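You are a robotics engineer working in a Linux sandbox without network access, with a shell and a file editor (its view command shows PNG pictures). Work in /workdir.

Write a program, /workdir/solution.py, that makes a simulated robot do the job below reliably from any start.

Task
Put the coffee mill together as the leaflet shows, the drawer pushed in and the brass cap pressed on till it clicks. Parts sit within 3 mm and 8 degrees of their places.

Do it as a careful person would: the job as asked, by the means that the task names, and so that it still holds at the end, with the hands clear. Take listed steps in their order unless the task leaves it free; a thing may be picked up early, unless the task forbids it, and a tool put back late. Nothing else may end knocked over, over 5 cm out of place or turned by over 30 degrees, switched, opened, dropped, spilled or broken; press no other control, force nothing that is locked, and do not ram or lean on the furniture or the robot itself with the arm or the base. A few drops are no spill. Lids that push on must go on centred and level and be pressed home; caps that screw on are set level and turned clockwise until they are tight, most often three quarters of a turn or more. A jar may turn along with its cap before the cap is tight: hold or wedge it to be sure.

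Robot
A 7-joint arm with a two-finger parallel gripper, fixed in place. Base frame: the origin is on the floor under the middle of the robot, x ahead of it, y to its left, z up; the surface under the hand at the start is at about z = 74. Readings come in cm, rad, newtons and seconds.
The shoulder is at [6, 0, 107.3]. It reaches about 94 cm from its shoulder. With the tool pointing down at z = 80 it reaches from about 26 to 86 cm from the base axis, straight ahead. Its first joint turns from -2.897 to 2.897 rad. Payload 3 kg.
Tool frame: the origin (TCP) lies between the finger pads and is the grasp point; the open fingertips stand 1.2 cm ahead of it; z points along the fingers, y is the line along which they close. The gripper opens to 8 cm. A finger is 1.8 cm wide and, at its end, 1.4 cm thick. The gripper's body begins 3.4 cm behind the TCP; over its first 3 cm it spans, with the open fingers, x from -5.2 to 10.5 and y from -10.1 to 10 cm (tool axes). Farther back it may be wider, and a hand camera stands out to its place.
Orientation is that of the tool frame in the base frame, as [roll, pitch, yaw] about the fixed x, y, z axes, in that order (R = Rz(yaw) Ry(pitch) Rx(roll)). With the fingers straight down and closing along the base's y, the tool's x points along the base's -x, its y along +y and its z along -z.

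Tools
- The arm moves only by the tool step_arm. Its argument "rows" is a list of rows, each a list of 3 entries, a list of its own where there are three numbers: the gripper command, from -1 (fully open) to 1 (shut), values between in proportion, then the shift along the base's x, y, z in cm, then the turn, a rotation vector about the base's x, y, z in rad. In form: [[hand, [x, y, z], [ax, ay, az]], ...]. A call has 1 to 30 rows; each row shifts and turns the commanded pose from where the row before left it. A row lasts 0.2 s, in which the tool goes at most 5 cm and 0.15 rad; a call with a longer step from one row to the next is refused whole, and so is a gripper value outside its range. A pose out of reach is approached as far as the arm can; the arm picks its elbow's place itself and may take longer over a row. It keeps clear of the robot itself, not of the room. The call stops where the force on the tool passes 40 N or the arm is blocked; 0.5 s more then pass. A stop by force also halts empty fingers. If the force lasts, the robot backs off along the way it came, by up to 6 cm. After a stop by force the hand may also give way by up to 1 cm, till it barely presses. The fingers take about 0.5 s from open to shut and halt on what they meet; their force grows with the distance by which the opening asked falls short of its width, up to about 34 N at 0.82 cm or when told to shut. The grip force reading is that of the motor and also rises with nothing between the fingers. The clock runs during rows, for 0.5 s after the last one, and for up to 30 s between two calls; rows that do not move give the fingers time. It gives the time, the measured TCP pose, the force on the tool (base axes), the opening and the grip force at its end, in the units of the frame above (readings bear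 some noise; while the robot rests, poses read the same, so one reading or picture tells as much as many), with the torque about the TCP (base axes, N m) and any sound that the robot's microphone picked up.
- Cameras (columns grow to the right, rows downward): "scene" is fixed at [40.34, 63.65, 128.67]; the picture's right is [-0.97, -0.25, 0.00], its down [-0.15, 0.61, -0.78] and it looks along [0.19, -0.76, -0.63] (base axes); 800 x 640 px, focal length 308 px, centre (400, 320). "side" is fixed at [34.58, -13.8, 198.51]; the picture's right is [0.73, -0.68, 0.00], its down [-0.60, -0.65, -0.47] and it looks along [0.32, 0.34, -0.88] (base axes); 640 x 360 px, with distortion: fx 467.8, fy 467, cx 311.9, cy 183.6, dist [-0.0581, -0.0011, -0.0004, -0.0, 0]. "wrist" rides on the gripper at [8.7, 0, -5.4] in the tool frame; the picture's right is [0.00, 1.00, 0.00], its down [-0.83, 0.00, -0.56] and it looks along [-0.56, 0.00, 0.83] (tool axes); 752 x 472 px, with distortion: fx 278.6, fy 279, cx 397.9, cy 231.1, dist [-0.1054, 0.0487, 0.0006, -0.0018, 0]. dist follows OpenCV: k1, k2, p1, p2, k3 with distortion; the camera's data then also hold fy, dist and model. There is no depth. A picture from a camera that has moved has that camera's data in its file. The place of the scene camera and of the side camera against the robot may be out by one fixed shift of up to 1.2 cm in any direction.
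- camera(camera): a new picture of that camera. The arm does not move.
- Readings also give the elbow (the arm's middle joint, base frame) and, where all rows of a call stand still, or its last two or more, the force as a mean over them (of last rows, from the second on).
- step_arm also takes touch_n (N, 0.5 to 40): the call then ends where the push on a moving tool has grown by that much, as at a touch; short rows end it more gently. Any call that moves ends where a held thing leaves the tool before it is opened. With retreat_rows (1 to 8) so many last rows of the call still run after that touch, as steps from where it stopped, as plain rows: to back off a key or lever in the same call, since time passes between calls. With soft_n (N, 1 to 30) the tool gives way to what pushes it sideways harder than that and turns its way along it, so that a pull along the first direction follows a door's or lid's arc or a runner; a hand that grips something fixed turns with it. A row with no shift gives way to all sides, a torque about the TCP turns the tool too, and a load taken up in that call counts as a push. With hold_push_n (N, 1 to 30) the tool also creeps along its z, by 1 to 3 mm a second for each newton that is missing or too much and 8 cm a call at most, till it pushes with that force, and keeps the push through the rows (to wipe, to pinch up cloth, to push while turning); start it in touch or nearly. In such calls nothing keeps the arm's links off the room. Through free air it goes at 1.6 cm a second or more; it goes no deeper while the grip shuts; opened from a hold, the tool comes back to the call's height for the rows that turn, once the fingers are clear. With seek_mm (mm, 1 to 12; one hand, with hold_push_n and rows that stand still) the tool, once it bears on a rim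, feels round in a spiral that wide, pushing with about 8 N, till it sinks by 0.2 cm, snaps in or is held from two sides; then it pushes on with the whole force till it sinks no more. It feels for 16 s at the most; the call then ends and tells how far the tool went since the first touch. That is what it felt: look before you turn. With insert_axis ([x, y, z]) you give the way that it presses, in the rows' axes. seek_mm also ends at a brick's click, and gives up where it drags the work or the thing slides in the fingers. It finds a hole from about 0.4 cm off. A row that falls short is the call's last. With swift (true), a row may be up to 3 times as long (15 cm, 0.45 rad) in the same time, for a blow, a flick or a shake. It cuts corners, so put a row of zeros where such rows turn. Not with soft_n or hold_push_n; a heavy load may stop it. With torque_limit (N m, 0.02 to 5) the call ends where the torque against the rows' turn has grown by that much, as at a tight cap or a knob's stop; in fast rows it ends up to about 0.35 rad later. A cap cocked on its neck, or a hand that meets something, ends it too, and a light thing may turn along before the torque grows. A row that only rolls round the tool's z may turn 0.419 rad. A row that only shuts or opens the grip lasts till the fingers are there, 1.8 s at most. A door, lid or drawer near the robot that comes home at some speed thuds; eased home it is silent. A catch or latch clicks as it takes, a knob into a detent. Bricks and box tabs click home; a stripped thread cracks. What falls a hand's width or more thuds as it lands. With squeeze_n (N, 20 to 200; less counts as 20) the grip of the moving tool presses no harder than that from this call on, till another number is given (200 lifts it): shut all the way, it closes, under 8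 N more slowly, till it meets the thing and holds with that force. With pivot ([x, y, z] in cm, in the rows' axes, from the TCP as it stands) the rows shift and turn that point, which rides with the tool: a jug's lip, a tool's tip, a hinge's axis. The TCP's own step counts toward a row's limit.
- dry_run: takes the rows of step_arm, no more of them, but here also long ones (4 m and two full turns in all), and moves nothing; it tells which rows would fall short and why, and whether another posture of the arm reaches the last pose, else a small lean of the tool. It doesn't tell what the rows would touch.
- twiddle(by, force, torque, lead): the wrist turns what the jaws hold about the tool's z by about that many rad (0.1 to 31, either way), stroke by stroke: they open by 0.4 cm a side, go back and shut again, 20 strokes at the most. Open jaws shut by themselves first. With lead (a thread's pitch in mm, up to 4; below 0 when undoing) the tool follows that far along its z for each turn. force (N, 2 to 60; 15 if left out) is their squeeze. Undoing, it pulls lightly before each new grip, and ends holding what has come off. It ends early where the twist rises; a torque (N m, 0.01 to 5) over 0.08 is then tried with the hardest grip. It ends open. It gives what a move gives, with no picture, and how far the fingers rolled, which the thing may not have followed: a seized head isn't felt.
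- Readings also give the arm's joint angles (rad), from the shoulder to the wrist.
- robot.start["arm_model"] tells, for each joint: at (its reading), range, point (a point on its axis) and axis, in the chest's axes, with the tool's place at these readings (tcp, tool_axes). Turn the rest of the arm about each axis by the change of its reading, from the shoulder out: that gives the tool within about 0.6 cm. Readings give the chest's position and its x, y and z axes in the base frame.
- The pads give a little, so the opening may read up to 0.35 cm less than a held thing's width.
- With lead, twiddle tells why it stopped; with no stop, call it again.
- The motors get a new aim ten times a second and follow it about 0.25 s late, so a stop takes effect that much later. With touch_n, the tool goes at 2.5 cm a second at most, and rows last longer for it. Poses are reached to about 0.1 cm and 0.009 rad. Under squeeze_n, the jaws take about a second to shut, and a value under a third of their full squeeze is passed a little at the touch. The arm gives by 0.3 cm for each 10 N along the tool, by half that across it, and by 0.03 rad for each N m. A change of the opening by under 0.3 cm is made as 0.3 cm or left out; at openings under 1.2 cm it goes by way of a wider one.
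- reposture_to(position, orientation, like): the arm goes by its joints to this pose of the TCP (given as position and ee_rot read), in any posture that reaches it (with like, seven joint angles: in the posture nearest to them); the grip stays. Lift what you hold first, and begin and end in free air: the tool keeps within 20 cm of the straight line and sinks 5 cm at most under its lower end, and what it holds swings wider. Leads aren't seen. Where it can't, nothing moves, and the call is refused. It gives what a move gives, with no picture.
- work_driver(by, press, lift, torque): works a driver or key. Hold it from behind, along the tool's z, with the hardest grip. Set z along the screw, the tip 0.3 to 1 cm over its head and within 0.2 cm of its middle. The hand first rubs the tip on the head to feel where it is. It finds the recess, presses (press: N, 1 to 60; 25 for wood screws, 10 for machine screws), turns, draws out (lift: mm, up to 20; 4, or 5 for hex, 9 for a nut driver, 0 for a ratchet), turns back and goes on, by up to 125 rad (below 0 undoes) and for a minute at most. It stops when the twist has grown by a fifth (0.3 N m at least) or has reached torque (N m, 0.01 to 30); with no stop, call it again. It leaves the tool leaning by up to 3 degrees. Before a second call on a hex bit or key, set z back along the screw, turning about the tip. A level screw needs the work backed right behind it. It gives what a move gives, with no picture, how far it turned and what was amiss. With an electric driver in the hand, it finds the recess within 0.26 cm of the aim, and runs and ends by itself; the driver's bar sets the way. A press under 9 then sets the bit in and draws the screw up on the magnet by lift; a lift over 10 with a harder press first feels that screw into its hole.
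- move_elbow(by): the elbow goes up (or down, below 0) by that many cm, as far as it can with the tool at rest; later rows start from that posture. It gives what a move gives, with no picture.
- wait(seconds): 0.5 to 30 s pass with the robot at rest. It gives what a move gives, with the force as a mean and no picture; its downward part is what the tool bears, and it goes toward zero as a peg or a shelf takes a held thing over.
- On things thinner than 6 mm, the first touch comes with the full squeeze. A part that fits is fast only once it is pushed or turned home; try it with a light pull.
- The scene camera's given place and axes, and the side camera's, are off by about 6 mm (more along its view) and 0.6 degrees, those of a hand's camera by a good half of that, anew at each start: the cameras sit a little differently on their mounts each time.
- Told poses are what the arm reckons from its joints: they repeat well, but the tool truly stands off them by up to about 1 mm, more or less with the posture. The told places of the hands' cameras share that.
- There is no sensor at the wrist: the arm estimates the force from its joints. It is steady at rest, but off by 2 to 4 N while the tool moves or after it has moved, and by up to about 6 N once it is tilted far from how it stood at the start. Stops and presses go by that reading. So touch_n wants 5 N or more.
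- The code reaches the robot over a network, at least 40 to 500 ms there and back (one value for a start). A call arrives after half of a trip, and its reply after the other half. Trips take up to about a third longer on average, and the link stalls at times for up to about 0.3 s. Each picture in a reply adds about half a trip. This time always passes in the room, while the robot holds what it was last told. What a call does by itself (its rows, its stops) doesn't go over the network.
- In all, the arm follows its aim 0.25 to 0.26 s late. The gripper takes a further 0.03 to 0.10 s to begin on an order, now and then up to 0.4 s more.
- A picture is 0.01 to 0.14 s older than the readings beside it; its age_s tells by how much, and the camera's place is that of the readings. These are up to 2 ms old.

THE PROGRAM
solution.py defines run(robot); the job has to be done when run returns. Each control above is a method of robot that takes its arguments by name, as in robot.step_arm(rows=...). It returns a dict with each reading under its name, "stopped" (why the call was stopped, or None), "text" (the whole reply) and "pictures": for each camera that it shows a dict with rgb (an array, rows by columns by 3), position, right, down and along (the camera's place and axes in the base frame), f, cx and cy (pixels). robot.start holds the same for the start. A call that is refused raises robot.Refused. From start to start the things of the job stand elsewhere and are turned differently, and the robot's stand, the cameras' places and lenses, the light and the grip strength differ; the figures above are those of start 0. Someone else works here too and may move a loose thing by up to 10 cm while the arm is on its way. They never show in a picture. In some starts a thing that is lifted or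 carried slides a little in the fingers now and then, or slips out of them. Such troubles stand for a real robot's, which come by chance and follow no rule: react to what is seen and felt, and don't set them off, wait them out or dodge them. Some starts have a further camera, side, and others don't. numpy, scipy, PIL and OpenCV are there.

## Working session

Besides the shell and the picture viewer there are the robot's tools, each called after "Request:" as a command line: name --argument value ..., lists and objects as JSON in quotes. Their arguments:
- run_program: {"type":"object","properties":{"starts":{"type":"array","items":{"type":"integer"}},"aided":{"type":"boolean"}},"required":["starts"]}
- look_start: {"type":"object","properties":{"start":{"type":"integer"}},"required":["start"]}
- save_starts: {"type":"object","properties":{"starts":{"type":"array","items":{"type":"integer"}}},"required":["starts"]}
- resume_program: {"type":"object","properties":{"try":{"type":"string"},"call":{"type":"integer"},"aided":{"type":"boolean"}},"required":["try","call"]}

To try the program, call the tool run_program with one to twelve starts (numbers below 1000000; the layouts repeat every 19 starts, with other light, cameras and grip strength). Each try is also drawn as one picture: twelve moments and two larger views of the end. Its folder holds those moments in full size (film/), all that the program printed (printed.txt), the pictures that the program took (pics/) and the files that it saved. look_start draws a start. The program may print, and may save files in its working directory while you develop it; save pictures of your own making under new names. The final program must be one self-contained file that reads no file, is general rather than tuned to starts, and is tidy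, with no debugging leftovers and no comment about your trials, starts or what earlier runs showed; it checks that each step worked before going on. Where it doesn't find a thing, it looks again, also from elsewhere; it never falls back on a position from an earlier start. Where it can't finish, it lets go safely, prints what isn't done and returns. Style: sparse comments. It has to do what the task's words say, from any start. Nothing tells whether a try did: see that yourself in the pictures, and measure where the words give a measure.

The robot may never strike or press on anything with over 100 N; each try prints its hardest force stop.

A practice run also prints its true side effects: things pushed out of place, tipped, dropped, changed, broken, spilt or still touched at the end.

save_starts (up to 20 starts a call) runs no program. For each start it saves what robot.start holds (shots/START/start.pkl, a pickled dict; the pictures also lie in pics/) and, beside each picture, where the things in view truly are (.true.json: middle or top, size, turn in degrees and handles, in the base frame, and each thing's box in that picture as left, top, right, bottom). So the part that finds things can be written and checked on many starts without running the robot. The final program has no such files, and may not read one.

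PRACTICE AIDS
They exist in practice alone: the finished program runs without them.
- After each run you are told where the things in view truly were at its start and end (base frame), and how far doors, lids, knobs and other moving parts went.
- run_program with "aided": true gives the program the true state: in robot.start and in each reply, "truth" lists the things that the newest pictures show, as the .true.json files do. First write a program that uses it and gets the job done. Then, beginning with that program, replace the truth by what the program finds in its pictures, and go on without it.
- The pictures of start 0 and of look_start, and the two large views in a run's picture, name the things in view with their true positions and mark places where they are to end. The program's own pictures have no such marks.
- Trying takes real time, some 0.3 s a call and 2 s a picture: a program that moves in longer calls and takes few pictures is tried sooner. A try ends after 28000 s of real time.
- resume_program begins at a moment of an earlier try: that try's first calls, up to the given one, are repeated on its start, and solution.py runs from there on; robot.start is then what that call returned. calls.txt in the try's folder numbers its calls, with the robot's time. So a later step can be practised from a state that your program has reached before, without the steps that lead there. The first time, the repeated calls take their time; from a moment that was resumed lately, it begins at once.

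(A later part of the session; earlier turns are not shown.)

```bash
cd /workdir && ls && wc -l src/*.py && cat src/1_geometry.py src/2_arm.py
```

```text
base.py
calls.py
dev.py
ed.py
exp1.py
exp2.py
exp3.py
exp4.py
inj.py
lib.py
m1.py
m2.py
m3.py
m4.py
meas.py
mill.pkl
mk.sh
mkfind.py
mki.sh
mont.py
pics
proto.py
proto2.py
protolib.py
pv.py
refine.py
refmill.py
runs
shots
solution.py
src
src_018
src_021
src_024
src_026
start0
stops.py
summ.py
t1.py
t10.py
t11.py
t12.py
t13.py
t14.py
t2.py
t3.py
t4.py
t5.py
t6.py
t7.py
t8.py
t9.py
tcol.py
tdet.py
tdet2.py
tfall.py
tfind.py
tfind2.py
tfol.py
tfol2.py
tfol3.py
tfol4.py
tfol5.py
tleaf.py
tplan.py
tr.sh
ttip.py
v
vcrop.py
vfind.py
  241 src/1_geometry.py
  176 src/2_arm.py
  346 src/3_vision.py
  392 src/4_plan.py
  226 src/5_scout.py
  234 src/6_job.py
 1615 total
"""Assembles the coffee mill: drawer, ring burr, shaft, hopper, cover, collar, crank, cap.

Things are found by fitting their shapes to the wrist camera's pictures. Lengths are in cm,
poses are 4x4 matrices. The mill's frame lies on the table under its socket, x toward its back.
"""
import itertools
from contextlib import suppress
from dataclasses import dataclass

import cv2
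import numpy as np
from numpy.linalg import inv, norm
from scipy.ndimage import maximum_filter
from scipy.spatial import ConvexHull, KDTree
from scipy.spatial.transform import Rotation

TABLE = 74.0
FINGERTIP = 1.23
UP = np.array([0.0, 0.0, 1.0])
QUARTER = np.pi / 2


# Geometry

def shift(x=0.0, y=0.0, z=0.0):
    pose = np.eye(4)
    pose[:3, 3] = x, y, z
    return pose


def turn(x=0.0, y=0.0, z=0.0):
    pose = np.eye(4)
    pose[:3, :3] = cv2.Rodrigues(np.array([x, y, z], float))[0]
    return pose


def twist(six):
    return shift(*six[:3]) @ turn(*six[3:])


def apply(pose, points):
    return np.asarray(points) @ pose[:3, :3].T + pose[:3, 3]


def unit(vectors):
    return vectors / np.maximum(norm(vectors, axis=-1, keepdims=True), 1e-12)


def wrap(angle):
    return (angle + np.pi) % (2 * np.pi) - np.pi


def heading(vector):
    return np.arctan2(vector[1], vector[0])


def rotvec(pose):
    return Rotation.from_matrix(pose[:3, :3]).as_rotvec()


def swing(a, b):
    """The rotation vector that takes the unit vector a to b by the shortest way."""
    axis = np.cross(a, b)
    return unit(axis) * np.arctan2(norm(axis), a @ b)


def tilt(pose):
    return np.arccos(np.clip(pose[2, 2], -1, 1))


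def grid(xs, ys, z=0.0):
    x, y = np.meshgrid(xs, ys, indexing="ij")
    return np.stack([x, y, np.full(x.shape, z)], -1)


# Shapes

def lathe(profile, pose=np.eye(4), sides=40):
    profile = np.array(profile, float)
    angles = np.arange(sides) * 2 * np.pi / sides
    radius, height = profile[:, :1], profile[:, 1:]
    points = np.stack([radius * np.cos(angles), radius * np.sin(angles), height + 0 * angles], -1)
    a = np.arange((len(profile) - 1) * sides)
    b = a - a % sides + (a + 1) % sides
    faces = np.r_[np.c_[a, b, b + sides], np.c_[a, b + sides, a + sides]]
    return apply(pose, points.reshape(-1, 3)), faces


def hull(points):
    solid = ConvexHull(points)
    faces = solid.simplices.copy()
    a, b, c = solid.points[faces].swapaxes(0, 1)
    inward = (np.cross(b - a, c - a) * solid.equations[:, :3]).sum(1) < 0
    faces[inward] = faces[inward, ::-1]
    return solid.points, faces


def corners(xs, ys, zs):
    return np.array(list(itertools.product(xs, ys, zs)), float)


def block(xs, ys, zs, bevel=0.0):
    points = corners(xs, ys, zs)
    if bevel:
        inward = np.sign(points.mean(0) - points) * bevel
        points = np.vstack([points + inward * (1 - axis) for axis in np.eye(3)])
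    return hull(points)


class Shape:
    """A triangle mesh made of pieces: (mesh, material, whether its creases show)."""

    def __init__(self, *pieces, spacing=0.35):
        points, faces, materials, sharp = np.zeros((0, 3)), [], [], []
        for (vertices, triangles), material, creased in pieces:
            vertices, same = np.unique(vertices.round(5) + 0.0, axis=0, return_inverse=True)
            faces.append(same.ravel()[triangles] + len(points))
            points = np.vstack([points, vertices])
            materials += [material] * len(triangles)
            sharp += [creased] * len(triangles)
        faces = np.vstack(faces)
        a, b, c = points[faces].swapaxes(0, 1)
        normals = np.cross(b - a, c - a)
        area = norm(normals, axis=1) / 2
        real = area > 1e-9
        faces, area = faces[real], area[real]
        self.points, self.triangles, self.normals = points, points[faces], unit(normals[real])
        self.middle = (points.min(0) + points.max(0)) / 2
        self.radius = norm(points - self.middle, axis=1).max()

        sides = {}
        for index, face in enumerate(faces):
            for pair in itertools.combinations(sorted(face), 2):
                sides.setdefault(pair, []).append(index)
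        self.edges = points[np.array(list(sides))]
        self.sides = np.array([(both[0], both[-1]) for both in sides.values()])
        bent = self.normals[self.sides].prod(1).sum(1) < 0.85
        self.creases = bent & np.array(sharp)[real][self.sides[:, 0]]

        chance = np.random.default_rng(0)
        picked = chance.choice(len(faces), max(300, int(area.sum() / spacing**2)), p=area / area.sum())
        weights = chance.dirichlet(np.ones(3), len(picked))
        self.skin = (self.triangles[picked] * weights[..., None]).sum(1)
        self.skin_normals = self.normals[picked]
        self.skin_materials = np.array(materials)[real][picked]
        self.cloud = np.vstack([self.skin, points, self._along(self.edges[bent], spacing)[0]])

    @staticmethod
    def _along(edges, step):
        vectors = edges[:, 1] - edges[:, 0]
        ends = np.cumsum(norm(vectors, axis=1))
        at = np.arange(step / 2, ends[-1], step)
        which = np.searchsorted(ends, at)
        tangents = unit(vectors[which])
        return edges[which, 1] - tangents * (ends[which] - at)[:, None], tangents

    def _facing(self, eye):
        return ((eye - self.triangles[:, 0]) * self.normals).sum(1) > 0

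    def hides(self, eye, points):
        rays = points - eye
        near = norm(np.cross(unit(rays), self.middle - eye), axis=1) < self.radius
        if near.any():
            a, b, c = (self.triangles[self._facing(eye)] - eye).swapaxes(0, 1)
            u, v, w = (rays[near] @ np.cross(p, q).T for p, q in ((a, b), (b, c), (c, a)))
            before = (a * np.cross(b, c)).sum(1) > 0.998 * (u + v + w)
            near[near] = ((u <= 0) & (v <= 0) & (w <= 0) & before).any(1)
        return near

    def outline(self, eye, step):
        """Points and tangents on the silhouettes and creases seen from eye."""
        first, second = self._facing(eye)[self.sides].T
        points, tangents = self._along(self.edges[(first != second) | (self.creases & first)], step)
        seen = ~self.hides(eye, points)
        return points[seen], tangents[seen]


def bore(radius, top, pose=np.eye(4), sides=40):
    """The mouth of a hole, as a disc just proud of the face that it is in."""
    return lathe([(radius, top - 0.15), (radius, top + 0.002), (0, top + 0.002)], pose, sides), "", True


UNDER = turn(x=np.pi)
MILL = Shape(
    (block((-4.98, 5.58), (-5.58, 5.58), (5.22, 7.58)), "walnut", True),
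    (block((-4.96, 5.16), (2.91, 5.16), (1.0, 5.4)), "walnut", False),
    (block((-4.96, 5.16), (-5.16, -2.91), (1.0, 5.4)), "walnut", False),
    (block((4.0, 5.17), (-5.0, 5.0), (0.8, 5.4)), "walnut", False),
    (block((-8.48, 6.36), (-6.36, 6.36), (0.02, 1.0), 0.17), "walnut", False),
    (block((-1.2, 1.2), (-8.6, 8.6), (0.0, 0.24)), "brass", False),
    bore(2.04, 7.58),
)
DRAWER = Shape(
    (block((-0.73, 0.0), (-2.97, 2.97), (0.04, 4.14), 0.08), "oak", False),
    (block((-0.3, 8.6), (-2.77, 2.77), (0.0, 3.8)), "oak", True),
    (block((-0.3, 8.15), (-2.32, 2.32), (3.6, 3.802)), "oak", True),
    (lathe([(0.35, 0.5), (0.35, 1.83), (0.9, 1.83), (0.9, 2.4), (0.8, 2.5), (0, 2.5)],
           shift(z=2.23) @ turn(y=-QUARTER), 24), "brass", False),
)
RING = Shape(
    (lathe([(0, 0), (1.99, 0), (1.99, 2.62), (0, 2.62)]), "iron", True),
    bore(1.42, 2.62), bore(1.42, 0, UNDER),
)
SHAFT = Shape(
    (lathe([(0, 0), (1.22, 0), (1.22, 0.38), (0.55, 2.4), (0.4, 2.4), (0.4, 9.83), (0.3, 9.83),
            (0.3, 10.87), (0.18, 11.0), (0, 11.0)], sides=24), "steel", False),
)
HOPPER = Shape(
    (lathe([(2.06, 0), (2.47, 0), (2.47, 1.85), (2.79, 2.8), (2.96, 4.62), (2.75, 4.62), (2.06, 1.9),
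            (2.06, 0)]), "brass", False),
    (lathe([(2.8, 4.618), (2.748, 4.618), (2.72, 4.52)]), "", True),
)
COVER = Shape(
    (lathe([(0, 0), (2.4, 0), (2.4, 0.56), (2.96, 0.56), (2.96, 0.99), (0, 0.99)]), "copper", False),
    (lathe([(1.2, 0.8), (1.2, 2.1), (0, 2.1)]), "copper", True),
    bore(0.56, 2.1), bore(0.56, 0, UNDER),
)
COLLAR = Shape(
    (lathe([(0, 0.03), (1.6, 0.03), (1.6, 1.21), (0, 1.21)]), "black", True),
    bore(0.56, 1.21), bore(0.56, -0.03, UNDER),
)
CRANK = Shape(
    (lathe([(0, 0), (1.0, 0), (1.0, 1.04), (0, 1.04)], sides=32), "steel", True),
    (block((0.5, 7.5), (-0.57, 0.57), (0.16, 0.4)), "steel", False),
    (lathe([(0.39, 0.3), (1.07, 1.76), (1.09, 2.71), (0.91, 3.0), (0, 3.0)], shift(6.8), 32), "beech", False),
    bore(0.41, 1.04, turn(z=QUARTER), 6),
)
CAP = Shape(
    (lathe([(0, 0), (0.9, 0), (0.9, 1.41), (0.5, 1.82), (0, 1.82)], sides=32), "brass", True),
    bore(0.35, 0, UNDER),
)
LEAFLET = Shape(
    (hull(apply(shift(z=1.35) @ turn(y=-np.pi / 3), corners((0, 29.7), (-21, 21), (-0.2, 0)))), "paper", False),
    spacing=1.0,
)
FINGER = Shape(
    (block((-0.9, 0.9), (0.0, 1.5), (-0.7, 1.2)), "", True),
    (hull(np.r_[corners((-0.9, 0.9), (0.8, 1.7), [-0.5]), corners((-1.2, 1.2), (0.3, 2.8), [-3.8])]), "", True),
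)
PALM = Shape((block((-1.2, 1.2), (-10.3, 10.3), (-10.0, -3.4)), "", True))


# The arm

class Dropped(Exception):
    """The held part has left the fingers."""


class Failed(Exception):
    """A step did not work."""


def pointing(yaw, lean=0.0):
    """Fingers down with the camera looking along yaw; lean raises the camera's side."""
    return turn(z=yaw) @ turn(y=np.pi + lean)


class Arm:
    def __init__(self, robot):
        self.robot = robot
        self.reading = robot.start
        self.grip = -1.0
        self.holding = False
        self.clicked = False
        model = robot.start["arm_model"]
        points = np.array(model["point"] + [model["tcp"]]) + robot.start["chest position"]
        self.shoulder = points[1]
        self.upper, self.fore = norm(points[3] - points[1]), norm(points[5] - points[3])
        self.hand_length = (points[7] - points[5]) @ model["axis"][6]
        self.hand_offset = norm(np.cross(points[7] - points[5], model["axis"][6]))
        self.roll_range = model["range"][6]

    @property
    def pose(self):
        pose = shift(*self.reading["position"])
        pose[:3, :3] = Rotation.from_euler("xyz", self.reading["ee_rot"]).as_matrix()
        return pose

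    @property
    def opening(self):
        return self.reading["opening"]

    def bearing(self, point):
        return heading(point[:2] - self.shoulder[:2])

    def posture(self, pose):
        """Elbow, wrist, wrist bend and last joint's angle with the elbow up."""
        along = pose[:3, 2]
        flange = pose[:3, 3] - self.hand_length * along
        wrist = flange - self.hand_offset * unit(flange - self.shoulder)
        for _ in range(5):
            span = wrist - self.shoulder
            length, out = norm(span), unit(span)
            ahead = min((length**2 + self.upper**2 - self.fore**2) / (2 * length), self.upper)
            elbow = self.shoulder + ahead * out + np.sqrt(self.upper**2 - ahead**2) * unit(UP - out[2] * out)
            forearm = unit(wrist - elbow)
            onward = forearm + 0.5 * unit(out * [1, 1, 0])
            side = unit(onward - (onward @ along) * along)
            side *= np.sign(np.cross(side, along) @ np.cross(UP, out)) or 1
            wrist = flange - self.hand_offset * side
        bend = np.arctan2(forearm @ side, forearm @ along)
        roll, easiest = np.arctan2(side @ pose[:3, 1], -side @ pose[:3, 0]), np.mean(self.roll_range)
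        return elbow, wrist, bend, easiest + wrap(roll - easiest)

    def strain(self, pose):
        """Near 0 where the arm is at ease, 1 or more where it cannot go."""
        _, wrist, bend, roll = self.posture(pose)
        span = norm(wrist - self.shoulder)
        spare_roll = np.ptp(self.roll_range) / 2 - abs(roll - np.mean(self.roll_range))
        spares = ((self.upper + self.fore - span) / 5, (span - 24) / 6,
                  (bend + 0.1) / 0.4, (spare_roll - 0.2) / 0.5)
        return max(0.0, 1 - min(spares))

    def within_reach(self, pose):
        """The pose, drawn along its bearing to where the arm is at ease."""
        easy = apply(shift(*self.shoulder) @ turn(z=self.bearing(pose[:3, 3])), [50, 0, 0])
        for _ in range(20):
            if self.strain(pose) > 0.6:
                pose = shift(*0.1 * (easy - pose[:3, 3])[:2]) @ pose
        return pose

    def _rows(self, rows, **options):
        for first in range(0, len(rows), 30):
            self.reading = self.robot.step_arm(rows=rows[first:first + 30], **options)
            stopped = self.reading["stopped"]
            self.clicked |= any(sound in str(self.reading.get("heard")) for sound in ("snap", "click"))
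            if self.holding and (self.opening < 0.2 or "left the tool" in (stopped or "")):
                self.holding = False
                raise Dropped
            if stopped or "out of reach" in self.reading["text"]:
                return False
        return True

    def split(self, pose):
        """The tool's lean as a rotation vector, and its yaw, counted the way the wrist can turn."""
        lean = swing(-UP, pose[:3, 2])
        yaw = heading(-(turn(*-lean) @ pose)[:3, 0])
        easiest = self.bearing(pose[:3, 3]) - np.mean(self.roll_range)
        return np.r_[pose[:3, 3], lean, easiest + wrap(yaw - easiest)]

    def path(self, start, goal, step=3.5, spin=0.12):
        a, b = self.split(start), self.split(goal)
        count = int(np.ceil(max(1, norm((b - a)[:3]) / step, norm((b - a)[3:]) / spin)))
        while True:
            poses = [twist(v[:6]) @ pointing(v[6]) for v in np.linspace(a, b, count + 1)]
            if all(norm(rotvec(q @ inv(p))) < 0.145 for p, q in zip(poses, poses[1:])):
                return poses[1:]
            count += 1

    def move(self, *goals, step=3.5, spin=0.12, rest=0, **options):
        """Goes through the poses in straight lines; False if something stopped the tool."""
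        poses = [self.pose]
        for goal in goals:
            poses += self.path(poses[-1], goal, step, spin)
        rows = [[self.grip, (b - a)[:3, 3].tolist(), rotvec(b @ inv(a)).tolist()]
                for a, b in zip(poses, poses[1:])]
        return self._rows(rows + self._still(rest), **options)

    def travel(self, *goals, step=3.5, spin=0.12):
        """A move through free air, in stages between which the elbow is brought back up."""
        poses = [self.pose]
        for goal in goals:
            poses += self.path(poses[-1], goal, step, spin)
        for stage in np.array_split(poses[1:], np.ceil(len(poses) / 14)):
            if not self.move(*stage, step=5.0, spin=0.145):
                self.raise_elbow()
                if self.reading["stopped"] or not self.move(stage[-1], step=step, spin=spin):
                    return False
            self.raise_elbow()
        return True

    def raise_elbow(self):
        if norm(self.posture(self.pose)[0] - self.reading["elbow"]) > 9:
            self.reading = self.robot.move_elbow(by=20)

    def face(self, bearing):
        """Swings round to a bearing; if the robot's own mast is in the way, passes inside it."""
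        def at(angle, reach, height):
            return shift(*self.shoulder) @ turn(z=angle) @ shift(reach, 0, height) @ pointing(0)

        goal = at(bearing, 50, 3)
        try:
            self.reading = self.robot.reposture_to(
                position=goal[:3, 3].tolist(), orientation=Rotation.from_matrix(goal[:3, :3]).as_euler("xyz").tolist(),
                like=[bearing, 0, 0, 2.1, 0, 1.1, 0])
        except self.robot.Refused:
            start = self.bearing(self.pose[:3, 3])
            aside = np.clip(start + 0.9 * np.sign(start - bearing), -3.1, 3.1)
            away = [at(angle, 45, 5) for angle in np.linspace(start, aside, 3)[1:]]
            overhead = [at(angle, 12, 38) for angle in np.linspace(aside, bearing, 4)]
            self.travel(*away, *overhead, goal)

    def _still(self, count):
        return [[self.grip, [0, 0, 0], [0, 0, 0]]] * count

    def rest(self):
        self._rows(self._still(2))

    def settle(self, goal):
        """Takes out the error that a longer move leaves."""
        for _ in range(3):
            if norm((goal - self.pose)[:3, 3]) < 0.035 and norm(rotvec(goal @ inv(self.pose))) < 0.005:
                break
            self.move(goal, step=1.0)

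    def open(self, width):
        self.holding = False
        self.grip = float(np.clip(1 - width / 4, -1, 1))
        self.rest()

    def shut(self, width):
        """Closes gently on a thing; True if it is about that wide."""
        closing = [[1 - step / 4, [0, 0, 0], [0, 0, 0]] for step in np.arange(self.opening - 0.6, width - 0.5, -0.6)]
        self.grip = 1.0
        self._rows(closing + self._still(3))
        return self.opening > 0.3 and -0.6 < self.opening - width < 0.45
```

```bash
cd /workdir && cat src/3_vision.py
```

```text
# Pictures

# Middle and half range of log green, log red/green and log green/blue, relative to the table's.
COLOURS = {
    "copper": ((-0.9, 0.72, 0.8), (1.2, 0.33, 0.8)),
    "oak": ((-0.95, 0.28, 0.65), (1.25, 0.17, 0.8)),
    "brass": ((-0.6, 0.2, 1.3), (0.95, 0.17, 0.85)),
    "beech": ((-0.6, 0.2, 0.5), (0.7, 0.1, 0.45)),
    "iron": ((-1.15, 0.0, 0.1), (0.7, 0.12, 0.4)),
    "black": ((-1.9, 0.03, 0.05), (1.0, 0.17, 0.45)),
    "paper": ((0.2, -0.04, -0.14), (0.55, 0.06, 0.105)),
    "table": ((-0.2, 0.0, 0.02), (0.6, 0.045, 0.075)),
}
ON_TABLE = (1, 1, 0, 0, 0, 0.2)
ANYHOW = (1, 1, 1, 0.3, 0.3, 0.3)
CELL = 0.5


def sample(image, pixels, mode=cv2.INTER_LINEAR):
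    flat = pixels.reshape(-1, pixels.shape[-2], 2).astype(np.float32)
    return cv2.remap(image, flat, None, mode).reshape(pixels.shape[:-1] + image.shape[2:])


def blur(image, sigma):
    return cv2.GaussianBlur(image.astype(np.float32), (0, 0), sigma)


def peaks(scores, points, apart, count):
    """The best of the points, no two of them closer than apart."""
    scores, points = scores.ravel().copy(), points.reshape(-1, 3)
    for _ in range(count):
        best = scores.argmax()
        if scores[best] <= 0:
            return
        yield scores[best], points[best]
        scores[norm(points - points[best], axis=1) < apart] = 0


def camera_pose(picture):
    pose = shift(*picture["position"])
    pose[:3, :3] = Rotation.from_matrix(np.array([picture["right"], picture["down"], picture["along"]]).T).as_matrix()
    return pose


class View:
    def __init__(self, picture, mount=np.eye(4), tool=None, opening=0.0):
        self.image = blur(picture["rgb"], 0.6)
        self.size = np.array(self.image.shape[1::-1])
        self.focal = np.array([picture["f"], picture.get("fy", picture["f"])])
        self.centre = np.array([picture["cx"], picture["cy"]])
        self.distortion = picture.get("dist", np.zeros(5))
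        self.told = camera_pose(picture)
        self.pose = self.told @ mount
        self.tool, self.opening = tool, opening
        self.hand = [] if tool is None else [(PALM, tool)] + [
            (FINGER, tool @ turn(z=side) @ shift(y=opening / 2)) for side in (0, np.pi)]
        self.free = self.uncovered([])
        dy, dx = np.gradient(self.image, axis=(0, 1))
        tensor = blur(np.dstack([(dx * dx).sum(2), (dx * dy).sum(2), (dy * dy).sum(2)]), 1.5)
        self.grain = tensor / (tensor[..., :1] + tensor[..., 2:] + 25)    # the way that edges run, and how clearly

    @property
    def eye(self):
        return self.pose[:3, 3]

    def project(self, points, correction=np.eye(4)):
        local = apply(inv(self.pose @ correction), points)
        x, y = np.moveaxis(local[..., :2] / np.maximum(local[..., 2:], 1e-3), -1, 0).clip(-3, 3)
        k1, k2, p1, p2, k3 = self.distortion
        r = x * x + y * y
        gain = 1 + r * (k1 + r * (k2 + r * k3))
        bent = [x * gain + 2 * p1 * x * y + p2 * (r + 2 * x * x),
                y * gain + 2 * p2 * x * y + p1 * (r + 2 * y * y)]
        return np.stack(bent, -1) * self.focal + self.centre

    def sees(self, points, others):
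        pixels = self.project(points)
        seen = ((pixels > 4) & (pixels < self.size - 5)).all(1)
        for shape, pose in self.hand + others:
            back = inv(pose)
            seen &= ~shape.hides(apply(back, self.eye), apply(back, points))
        return seen

    def uncovered(self, others, above=0.0):
        """1 where neither the hand shows nor, above that height, one of the others."""
        mask = np.ones(self.image.shape[:2], np.float32)
        for shape, pose in self.hand + others:
            points = apply(pose, shape.cloud)
            points = points[(unit(points - self.eye) @ self.pose[:3, 2] > 0.4) & (points[:, 2] > above)]
            if len(points) > 2:
                cv2.fillConvexPoly(mask, cv2.convexHull(self.project(points).astype(np.int32)), 0)
        return cv2.erode(mask, np.ones((7, 7)))

    def balance(self, table_points, others):
        """Rates each pixel for each material, by its colour against the table's."""
        red, green, blue = np.moveaxis(np.log(self.image + 8), -1, 0)
        colour = np.dstack([green, red - green, green - blue])
        pixels = self.project(table_points)
        bare = sample(self.uncovered(others), pixels) > 0.99
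        colour -= np.median(sample(colour, pixels)[bare] if bare.sum() > 50 else colour.reshape(-1, 3), 0)
        self.likeness = {name: np.exp(-np.square(np.square((colour - np.float32(middle)) / np.float32(half))).sum(2))
                         for name, (middle, half) in COLOURS.items()}
        around = np.log(cv2.medianBlur(self.image[..., 1].astype(np.uint8), 61) + np.float32(8))
        grey = (abs(colour[..., 1]) < 0.12) & (abs(colour[..., 2]) < 0.35)
        self.likeness["steel"] = np.clip(abs(green - around) / 0.3 - 0.2, 0, 1) * grey
        for glinting in ("steel", "iron"):
            self.likeness[glinting] = np.maximum(self.likeness[glinting], self.likeness["paper"])

    def outline(self, shape, pose, others, spacing=2.5):
        """A shape's visible edge points, in its own frame, and their normals in the picture."""
        eye = apply(inv(pose), self.eye)
        points, tangents = shape.outline(eye, spacing * norm(eye - shape.middle) / self.focal[0])
        seen = self.sees(apply(pose, points), others)
        points, tangents = points[seen], tangents[seen]
        along = unit(self.project(apply(pose, points + 0.01 * tangents)) - self.project(apply(pose, points)))
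        return points, along[:, ::-1] * [1, -1]

    def edges_near(self, pixels, normals, reach):
        """Offset along each normal to the likeliest edge, and that edge's contrast."""
        steps = np.arange(-reach - 1, reach + 1.01, 0.25)
        profile = sample(self.image, pixels[:, None] + normals[:, None] * steps[:, None], cv2.INTER_CUBIC)
        slope = norm(profile[:, 4:] - profile[:, :-4], axis=2) / np.sqrt(3)
        before, here, after, steps = slope[:, :-2], slope[:, 1:-1], slope[:, 2:], steps[3:-3]
        merit = ((here >= before) & (here > after)) * np.sqrt(here) * np.exp(-0.8 * (steps / reach)**2)
        best = np.arange(len(pixels)), merit.argmax(1)
        fine = 0.125 * (before - after)[best] / np.minimum((before - 2 * here + after)[best], -1e-6)
        return steps[best[1]] + fine.clip(-0.25, 0.25), here[best] * (merit[best] > 0)


def fit(shape, pose, views, spread, others=(), reach=0.3, frame=None):
    """Moves a shape until its edges lie on the pictures' edges, which are sought up to reach away.

    spread is how far each of x, y, z and the three turns may be off, in frame; six more
    numbers free the camera's mounting too. Gives the pose and the mounting's correction.
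    """
    frame = shift(*apply(pose, shape.middle)) if frame is None else frame
    local = inv(frame) @ pose
    spread = np.r_[spread, np.zeros(12 - len(spread))]
    axes = np.diag(spread)[spread > 0]

    def unpack(x):
        numbers = x @ axes
        return frame @ twist(numbers[:6]) @ local, twist(numbers[6:])

    def misses(x):
        moved, correction = unpack(x)
        return np.concatenate([((view.project(apply(moved, points), correction) - found) * normals).sum(1)
                               for view, points, normals, found in matches])

    x = np.zeros(len(axes))
    for share in (1, 0.7, 0.4, 0.2, 0):
        moved, correction = unpack(x)
        matches, trust, spans = [], [], []
        for view in views:
            points, normals = view.outline(shape, moved, list(others))
            if len(points):
                span = min(1.5 + share * reach * view.focal[0] / norm(view.eye - frame[:3, 3]), 16)
                pixels = view.project(apply(moved, points), correction)
                offset, contrast = view.edges_near(pixels, normals, span)
                matches.append((view, points, normals, pixels + normals * offset[:, None]))
                trust += list(np.clip((contrast - 2) / 10, 0, 1))
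                spans += [span] * len(points)
        if not matches:
            break
        jacobian = np.array([misses(x + nudge) for nudge in 1e-3 * np.eye(len(x))]).T
        jacobian = (jacobian - misses(x)[:, None]) / 1e-3
        for scale in (0.6, 0.4, 0.25, 0.25):
            miss = misses(x)
            weighted = jacobian.T * trust / (1 + (miss / spans / scale)**2)
            x = x - np.linalg.solve(weighted @ jacobian + np.eye(len(x)), weighted @ miss + x)
    return unpack(x)


def agreement(shape, pose, views, others=(), within=1.0):
    """The share of a shape's visible edges that the pictures show."""
    hits = [np.zeros(5)]
    for view in views:
        points, normals = view.outline(shape, pose, list(others))
        if len(points):
            offset, contrast = view.edges_near(view.project(apply(pose, points)), normals, 3 * within)
            hits.append((abs(offset) < within) & (contrast > 3))
    return np.concatenate(hits).mean()


def best_of(rated):
    return max(rated, key=lambda found: found[0], default=(0.0, None))


def best_fit(shape, starts, views, spread, others, frame=None):
    """Of the fits from several starting poses, the one that the views bear out best: (agreement, pose)."""
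    fits = [fit(shape, start, views, spread, others, reach, frame)[0] for start in starts for reach in (0.15, 0.4)]
    return best_of((agreement(shape, pose, views, others), pose) for pose in fits)


def colour_match(points, materials, offsets, views, masks):
    """How well the pictures show these materials at these points, for each offset of them."""
    materials = np.broadcast_to(materials, len(points))
    match = np.ones(len(offsets))
    for material in set(materials) - {""}:
        chosen = points[materials == material]
        votes, seen = 0, 0.15 * len(chosen) * len(views)**0.5
        for view, mask in zip(views, masks):
            pixels = view.project(offsets[:, None] + chosen)
            weight = sample(mask, pixels)
            votes += (weight * sample(view.likeness[material], pixels)).sum(1)
            seen += weight.sum(1)
        match *= (votes / seen)**(len(chosen) / (materials != "").sum())
    return match


def colouring(shape, pose, views, others):
    """How well the visible part of a shape shows each of its colours."""
    points, materials = apply(pose, (shape.skin + 0.05 * shape.skin_normals)[:300]), shape.skin_materials[:300]
    votes, counts = np.zeros((2, len(points)))
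    for view in views:
        seen, pixels = view.sees(points, others + [(shape, pose)]), view.project(points)
        for material in set(materials) - {""}:
            chosen = seen & (materials == material)
            votes += chosen * sample(view.likeness[material], pixels)
            counts += chosen
    match = float(counts.any())
    for material in set(materials[counts > 0]):
        chosen = materials == material
        match *= (votes[chosen].mean() / (counts[chosen].mean() + 0.02 * len(views)))**(counts[chosen].sum() / counts.sum())
    return match


def exposure(shape, pose, views, others):
    """1 if three of the views would show most of the shape from close by."""
    points = apply(pose, shape.skin[:100])
    shares = [view.sees(points, others).mean() * min(1, 35 / norm(view.eye - points[0])) for view in views]
    return min(1, np.mean(sorted(shares)[-3:]) / 0.7)


def plan_view(material, area, views, masks):
    return colour_match(np.zeros((1, 3)), material, area.reshape(-1, 3), views, masks).reshape(area.shape[:2])


def leading(rated, count):
    rated = sorted(rated, key=lambda each: -each[0])
    return [pose for score, pose in rated[:count] if score > 0.5 * rated[0][0]]


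def by_colour(shape, poses, area, allowed, views, others):
    """Guesses (score, pose) at where on the area the shape lies in one of the poses."""
    steps = np.array([area[1, 0] - area[0, 0], area[0, 1] - area[0, 0], CELL * UP])
    cells = [(apply(pose, shape.skin[:80]) @ inv(steps) + [0.5, 0.5, 1e-6]) // 1 for pose in poses]
    heights = CELL * np.arange(0.5, np.max(cells, (0, 1))[2] + 1)
    materials, masks = shape.skin_materials[:80], [view.uncovered(others) for view in views]
    seen = np.full(area.shape[:2] + heights.shape, 0.15 * len(views)**0.5, np.float32)
    votes = {material: np.zeros_like(seen) for material in set(materials) - {""}}
    for (level, height), (view, mask) in itertools.product(enumerate(heights), zip(views, masks)):
        pixels = view.project(area + height * UP)
        weight = sample(mask, pixels)
        seen[..., level] += weight
        for material in votes:
            votes[material][..., level] += weight * sample(view.likeness[material], pixels)
    likely = allowed & (maximum_filter(blur(sum(votes.values())[..., 1] / seen[..., 1], 1), 7) > 0.3)
    strides = np.array(seen.strides) // seen.itemsize
    for pose, offsets in zip(poses, cells) if likely.any() else []:
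        scores = 1.0
        for material in votes:
            index = np.flatnonzero(likely)[:, None] * len(heights) + (offsets[materials == material] @ strides).astype(int)
            share = votes[material].take(index, mode="clip").sum(1) / seen.take(index, mode="clip").sum(1)
            scores *= share**(index.shape[1] / (materials != "").sum())
        yield from ((score, shift(*place) @ pose) for score, place in peaks(scores, area[likely], 2.5, 8))


def by_edges(shape, guess, offsets, views, others):
    """Shifts a guess by the offset that suits the pictures' edges and colours best: (score, pose)."""
    edges = [np.zeros((len(offsets), 8 * len(views)))]
    for view in views:
        points, normals = view.outline(shape, guess, others, spacing=6)
        if len(points):
            xx, xy, yy = np.moveaxis(sample(view.grain, view.project(offsets[:, None] + apply(guess, points))), -1, 0)
            x, y = normals.T
            edges.append(np.maximum((xx - yy) * (x * x - y * y) + 4 * xy * x * y, 0))
    colour = colour_match(apply(guess, shape.skin[:40]), shape.skin_materials[:40], offsets, views, [view.free for view in views])
    scores = np.hstack(edges).mean(1) * (0.5 + colour)
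    return scores.max(), shift(*offsets[scores.argmax()]) @ guess


def track(shape, pose, view, others):
    """Where a held shape is now. The farther it seems to have slid, the more plainly that has to show."""
    def support(each):
        return agreement(shape, each, [view], others, 2.0) * (0.5 + colouring(shape, each, [view], others))

    def doubt(each):
        return 1.15 + 0.55 * min(1, norm(apply(each - pose, shape.skin[:50]), axis=1).max())

    def gripped(each):
        x, y, z = apply(inv(view.tool) @ each, shape.cloud).T
        return ((abs(x) < 0.9) & (abs(z) < FINGERTIP) & (abs(y) > view.opening / 2 - 0.25)).any()

    pads = shift(*view.tool[:3, 3]) @ turn(z=heading(view.tool[:, 1]) - QUARTER)
    sags = [pads @ shift(z=z) @ turn(y=y) @ inv(pads) @ pose for z in (0, -0.4) for y in (0, -0.15, 0.15)]
    offsets = corners(np.arange(-2.6, 2.7, 0.2), [0], np.arange(-1.6, 1.7, 0.2)) @ pads[:3, :3].T
    slides = [by_edges(shape, pads @ turn(y=y) @ inv(pads) @ pose, offsets, [view], others) for y in np.arange(-0.48, 0.5, 0.06)]
    spread = (0.3, 0.01, 0.3, 0.002, 0.1, 0.1 * (shape in (DRAWER, CRANK)))
    fits = [best_fit(shape, [start], [view], spread, others, pads)[1] for start in sags + leading(slides, 6)]
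    return best_of([(support(pose), pose)] + [(support(each) / doubt(each), each) for each in fits if gripped(each)])[1]


def table_top(area, views, others):
    """Which points of the grid lie on the table."""
    bare = plan_view("table", area, views, [view.uncovered(others) for view in views])
    _, labels, sizes, _ = cv2.connectedComponentsWithStats((blur(bare, 2) > 0.4).astype(np.uint8))
    points = cv2.findNonZero((labels == 1 + sizes[1:, cv2.CC_STAT_AREA].argmax()).astype(np.uint8))
    top = cv2.fillConvexPoly(np.zeros(bare.shape, np.uint8), cv2.convexHull(points), 1)
    return cv2.erode(top, np.ones((17, 17))) > 0


def find_leaflet(mill, views):
    """Looks behind the mill for the lower edge of a white board."""
    others = [(MILL, mill)]
    masks = [view.uncovered(others) for view in views]
    places = apply(mill, grid(np.arange(10, 32.0), np.arange(-24, 24.0)).reshape(-1, 3))
    inside = grid([0.4], np.arange(-20, 21.0), 2.0).reshape(-1, 3)
    outside = np.r_[inside - [1.4, 0, 0.7], corners([1.0] * 5, (-22.5, 22.5), [3.0])]
    guesses = []
    for yaw in heading(mill[:, 0]) + np.arange(-0.3, 0.31, 0.04):
        white, around = (colour_match(apply(turn(z=yaw), points), "paper", places, views, masks)
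                         for points in (inside, outside))
        guesses.append(((white - around).max(), shift(*places[(white - around).argmax()]) @ turn(z=yaw)))
    return fit(LEAFLET, max(guesses, key=lambda guess: guess[0])[1], views, ON_TABLE, others, 1.0)[0]


def mill_candidates(view):
    """Places where a brown top with a dark socket stands on a light table."""
    points = grid(np.arange(-50, 100, 0.5), np.arange(-100, 100, 0.5), TABLE + 7.6)
    red, green, blue = np.moveaxis(np.log(sample(view.image, view.project(points)) + 6), -1, 0)
    brown = (red - green > 0.15) & (red - green < 0.9) & (red - blue > 0.25) & (green < 4.9)

    def around(image, inner, outer):
        offsets = np.arange(-outer, outer + 0.1, 0.5)
        radius = np.hypot(*np.meshgrid(offsets, offsets))
        kernel = (radius >= inner) & (radius <= outer)
        return cv2.filter2D(image.astype(np.float32), -1, kernel / kernel.sum())

    socket = np.clip(around(red, 2.5, 4.5) - around(red, 0, 1.5), 0, 2)
    table = around((green > 4.4) & ~brown, 12, 16)
    within_reach = abs(norm(points[..., :2], axis=-1) - 62) < 30
    scores = around(brown, 2.5, 5)**3 * socket * table * within_reach
    return [(score, point - 7.6 * UP) for score, point in peaks(scores, points, 8, 3)]
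```

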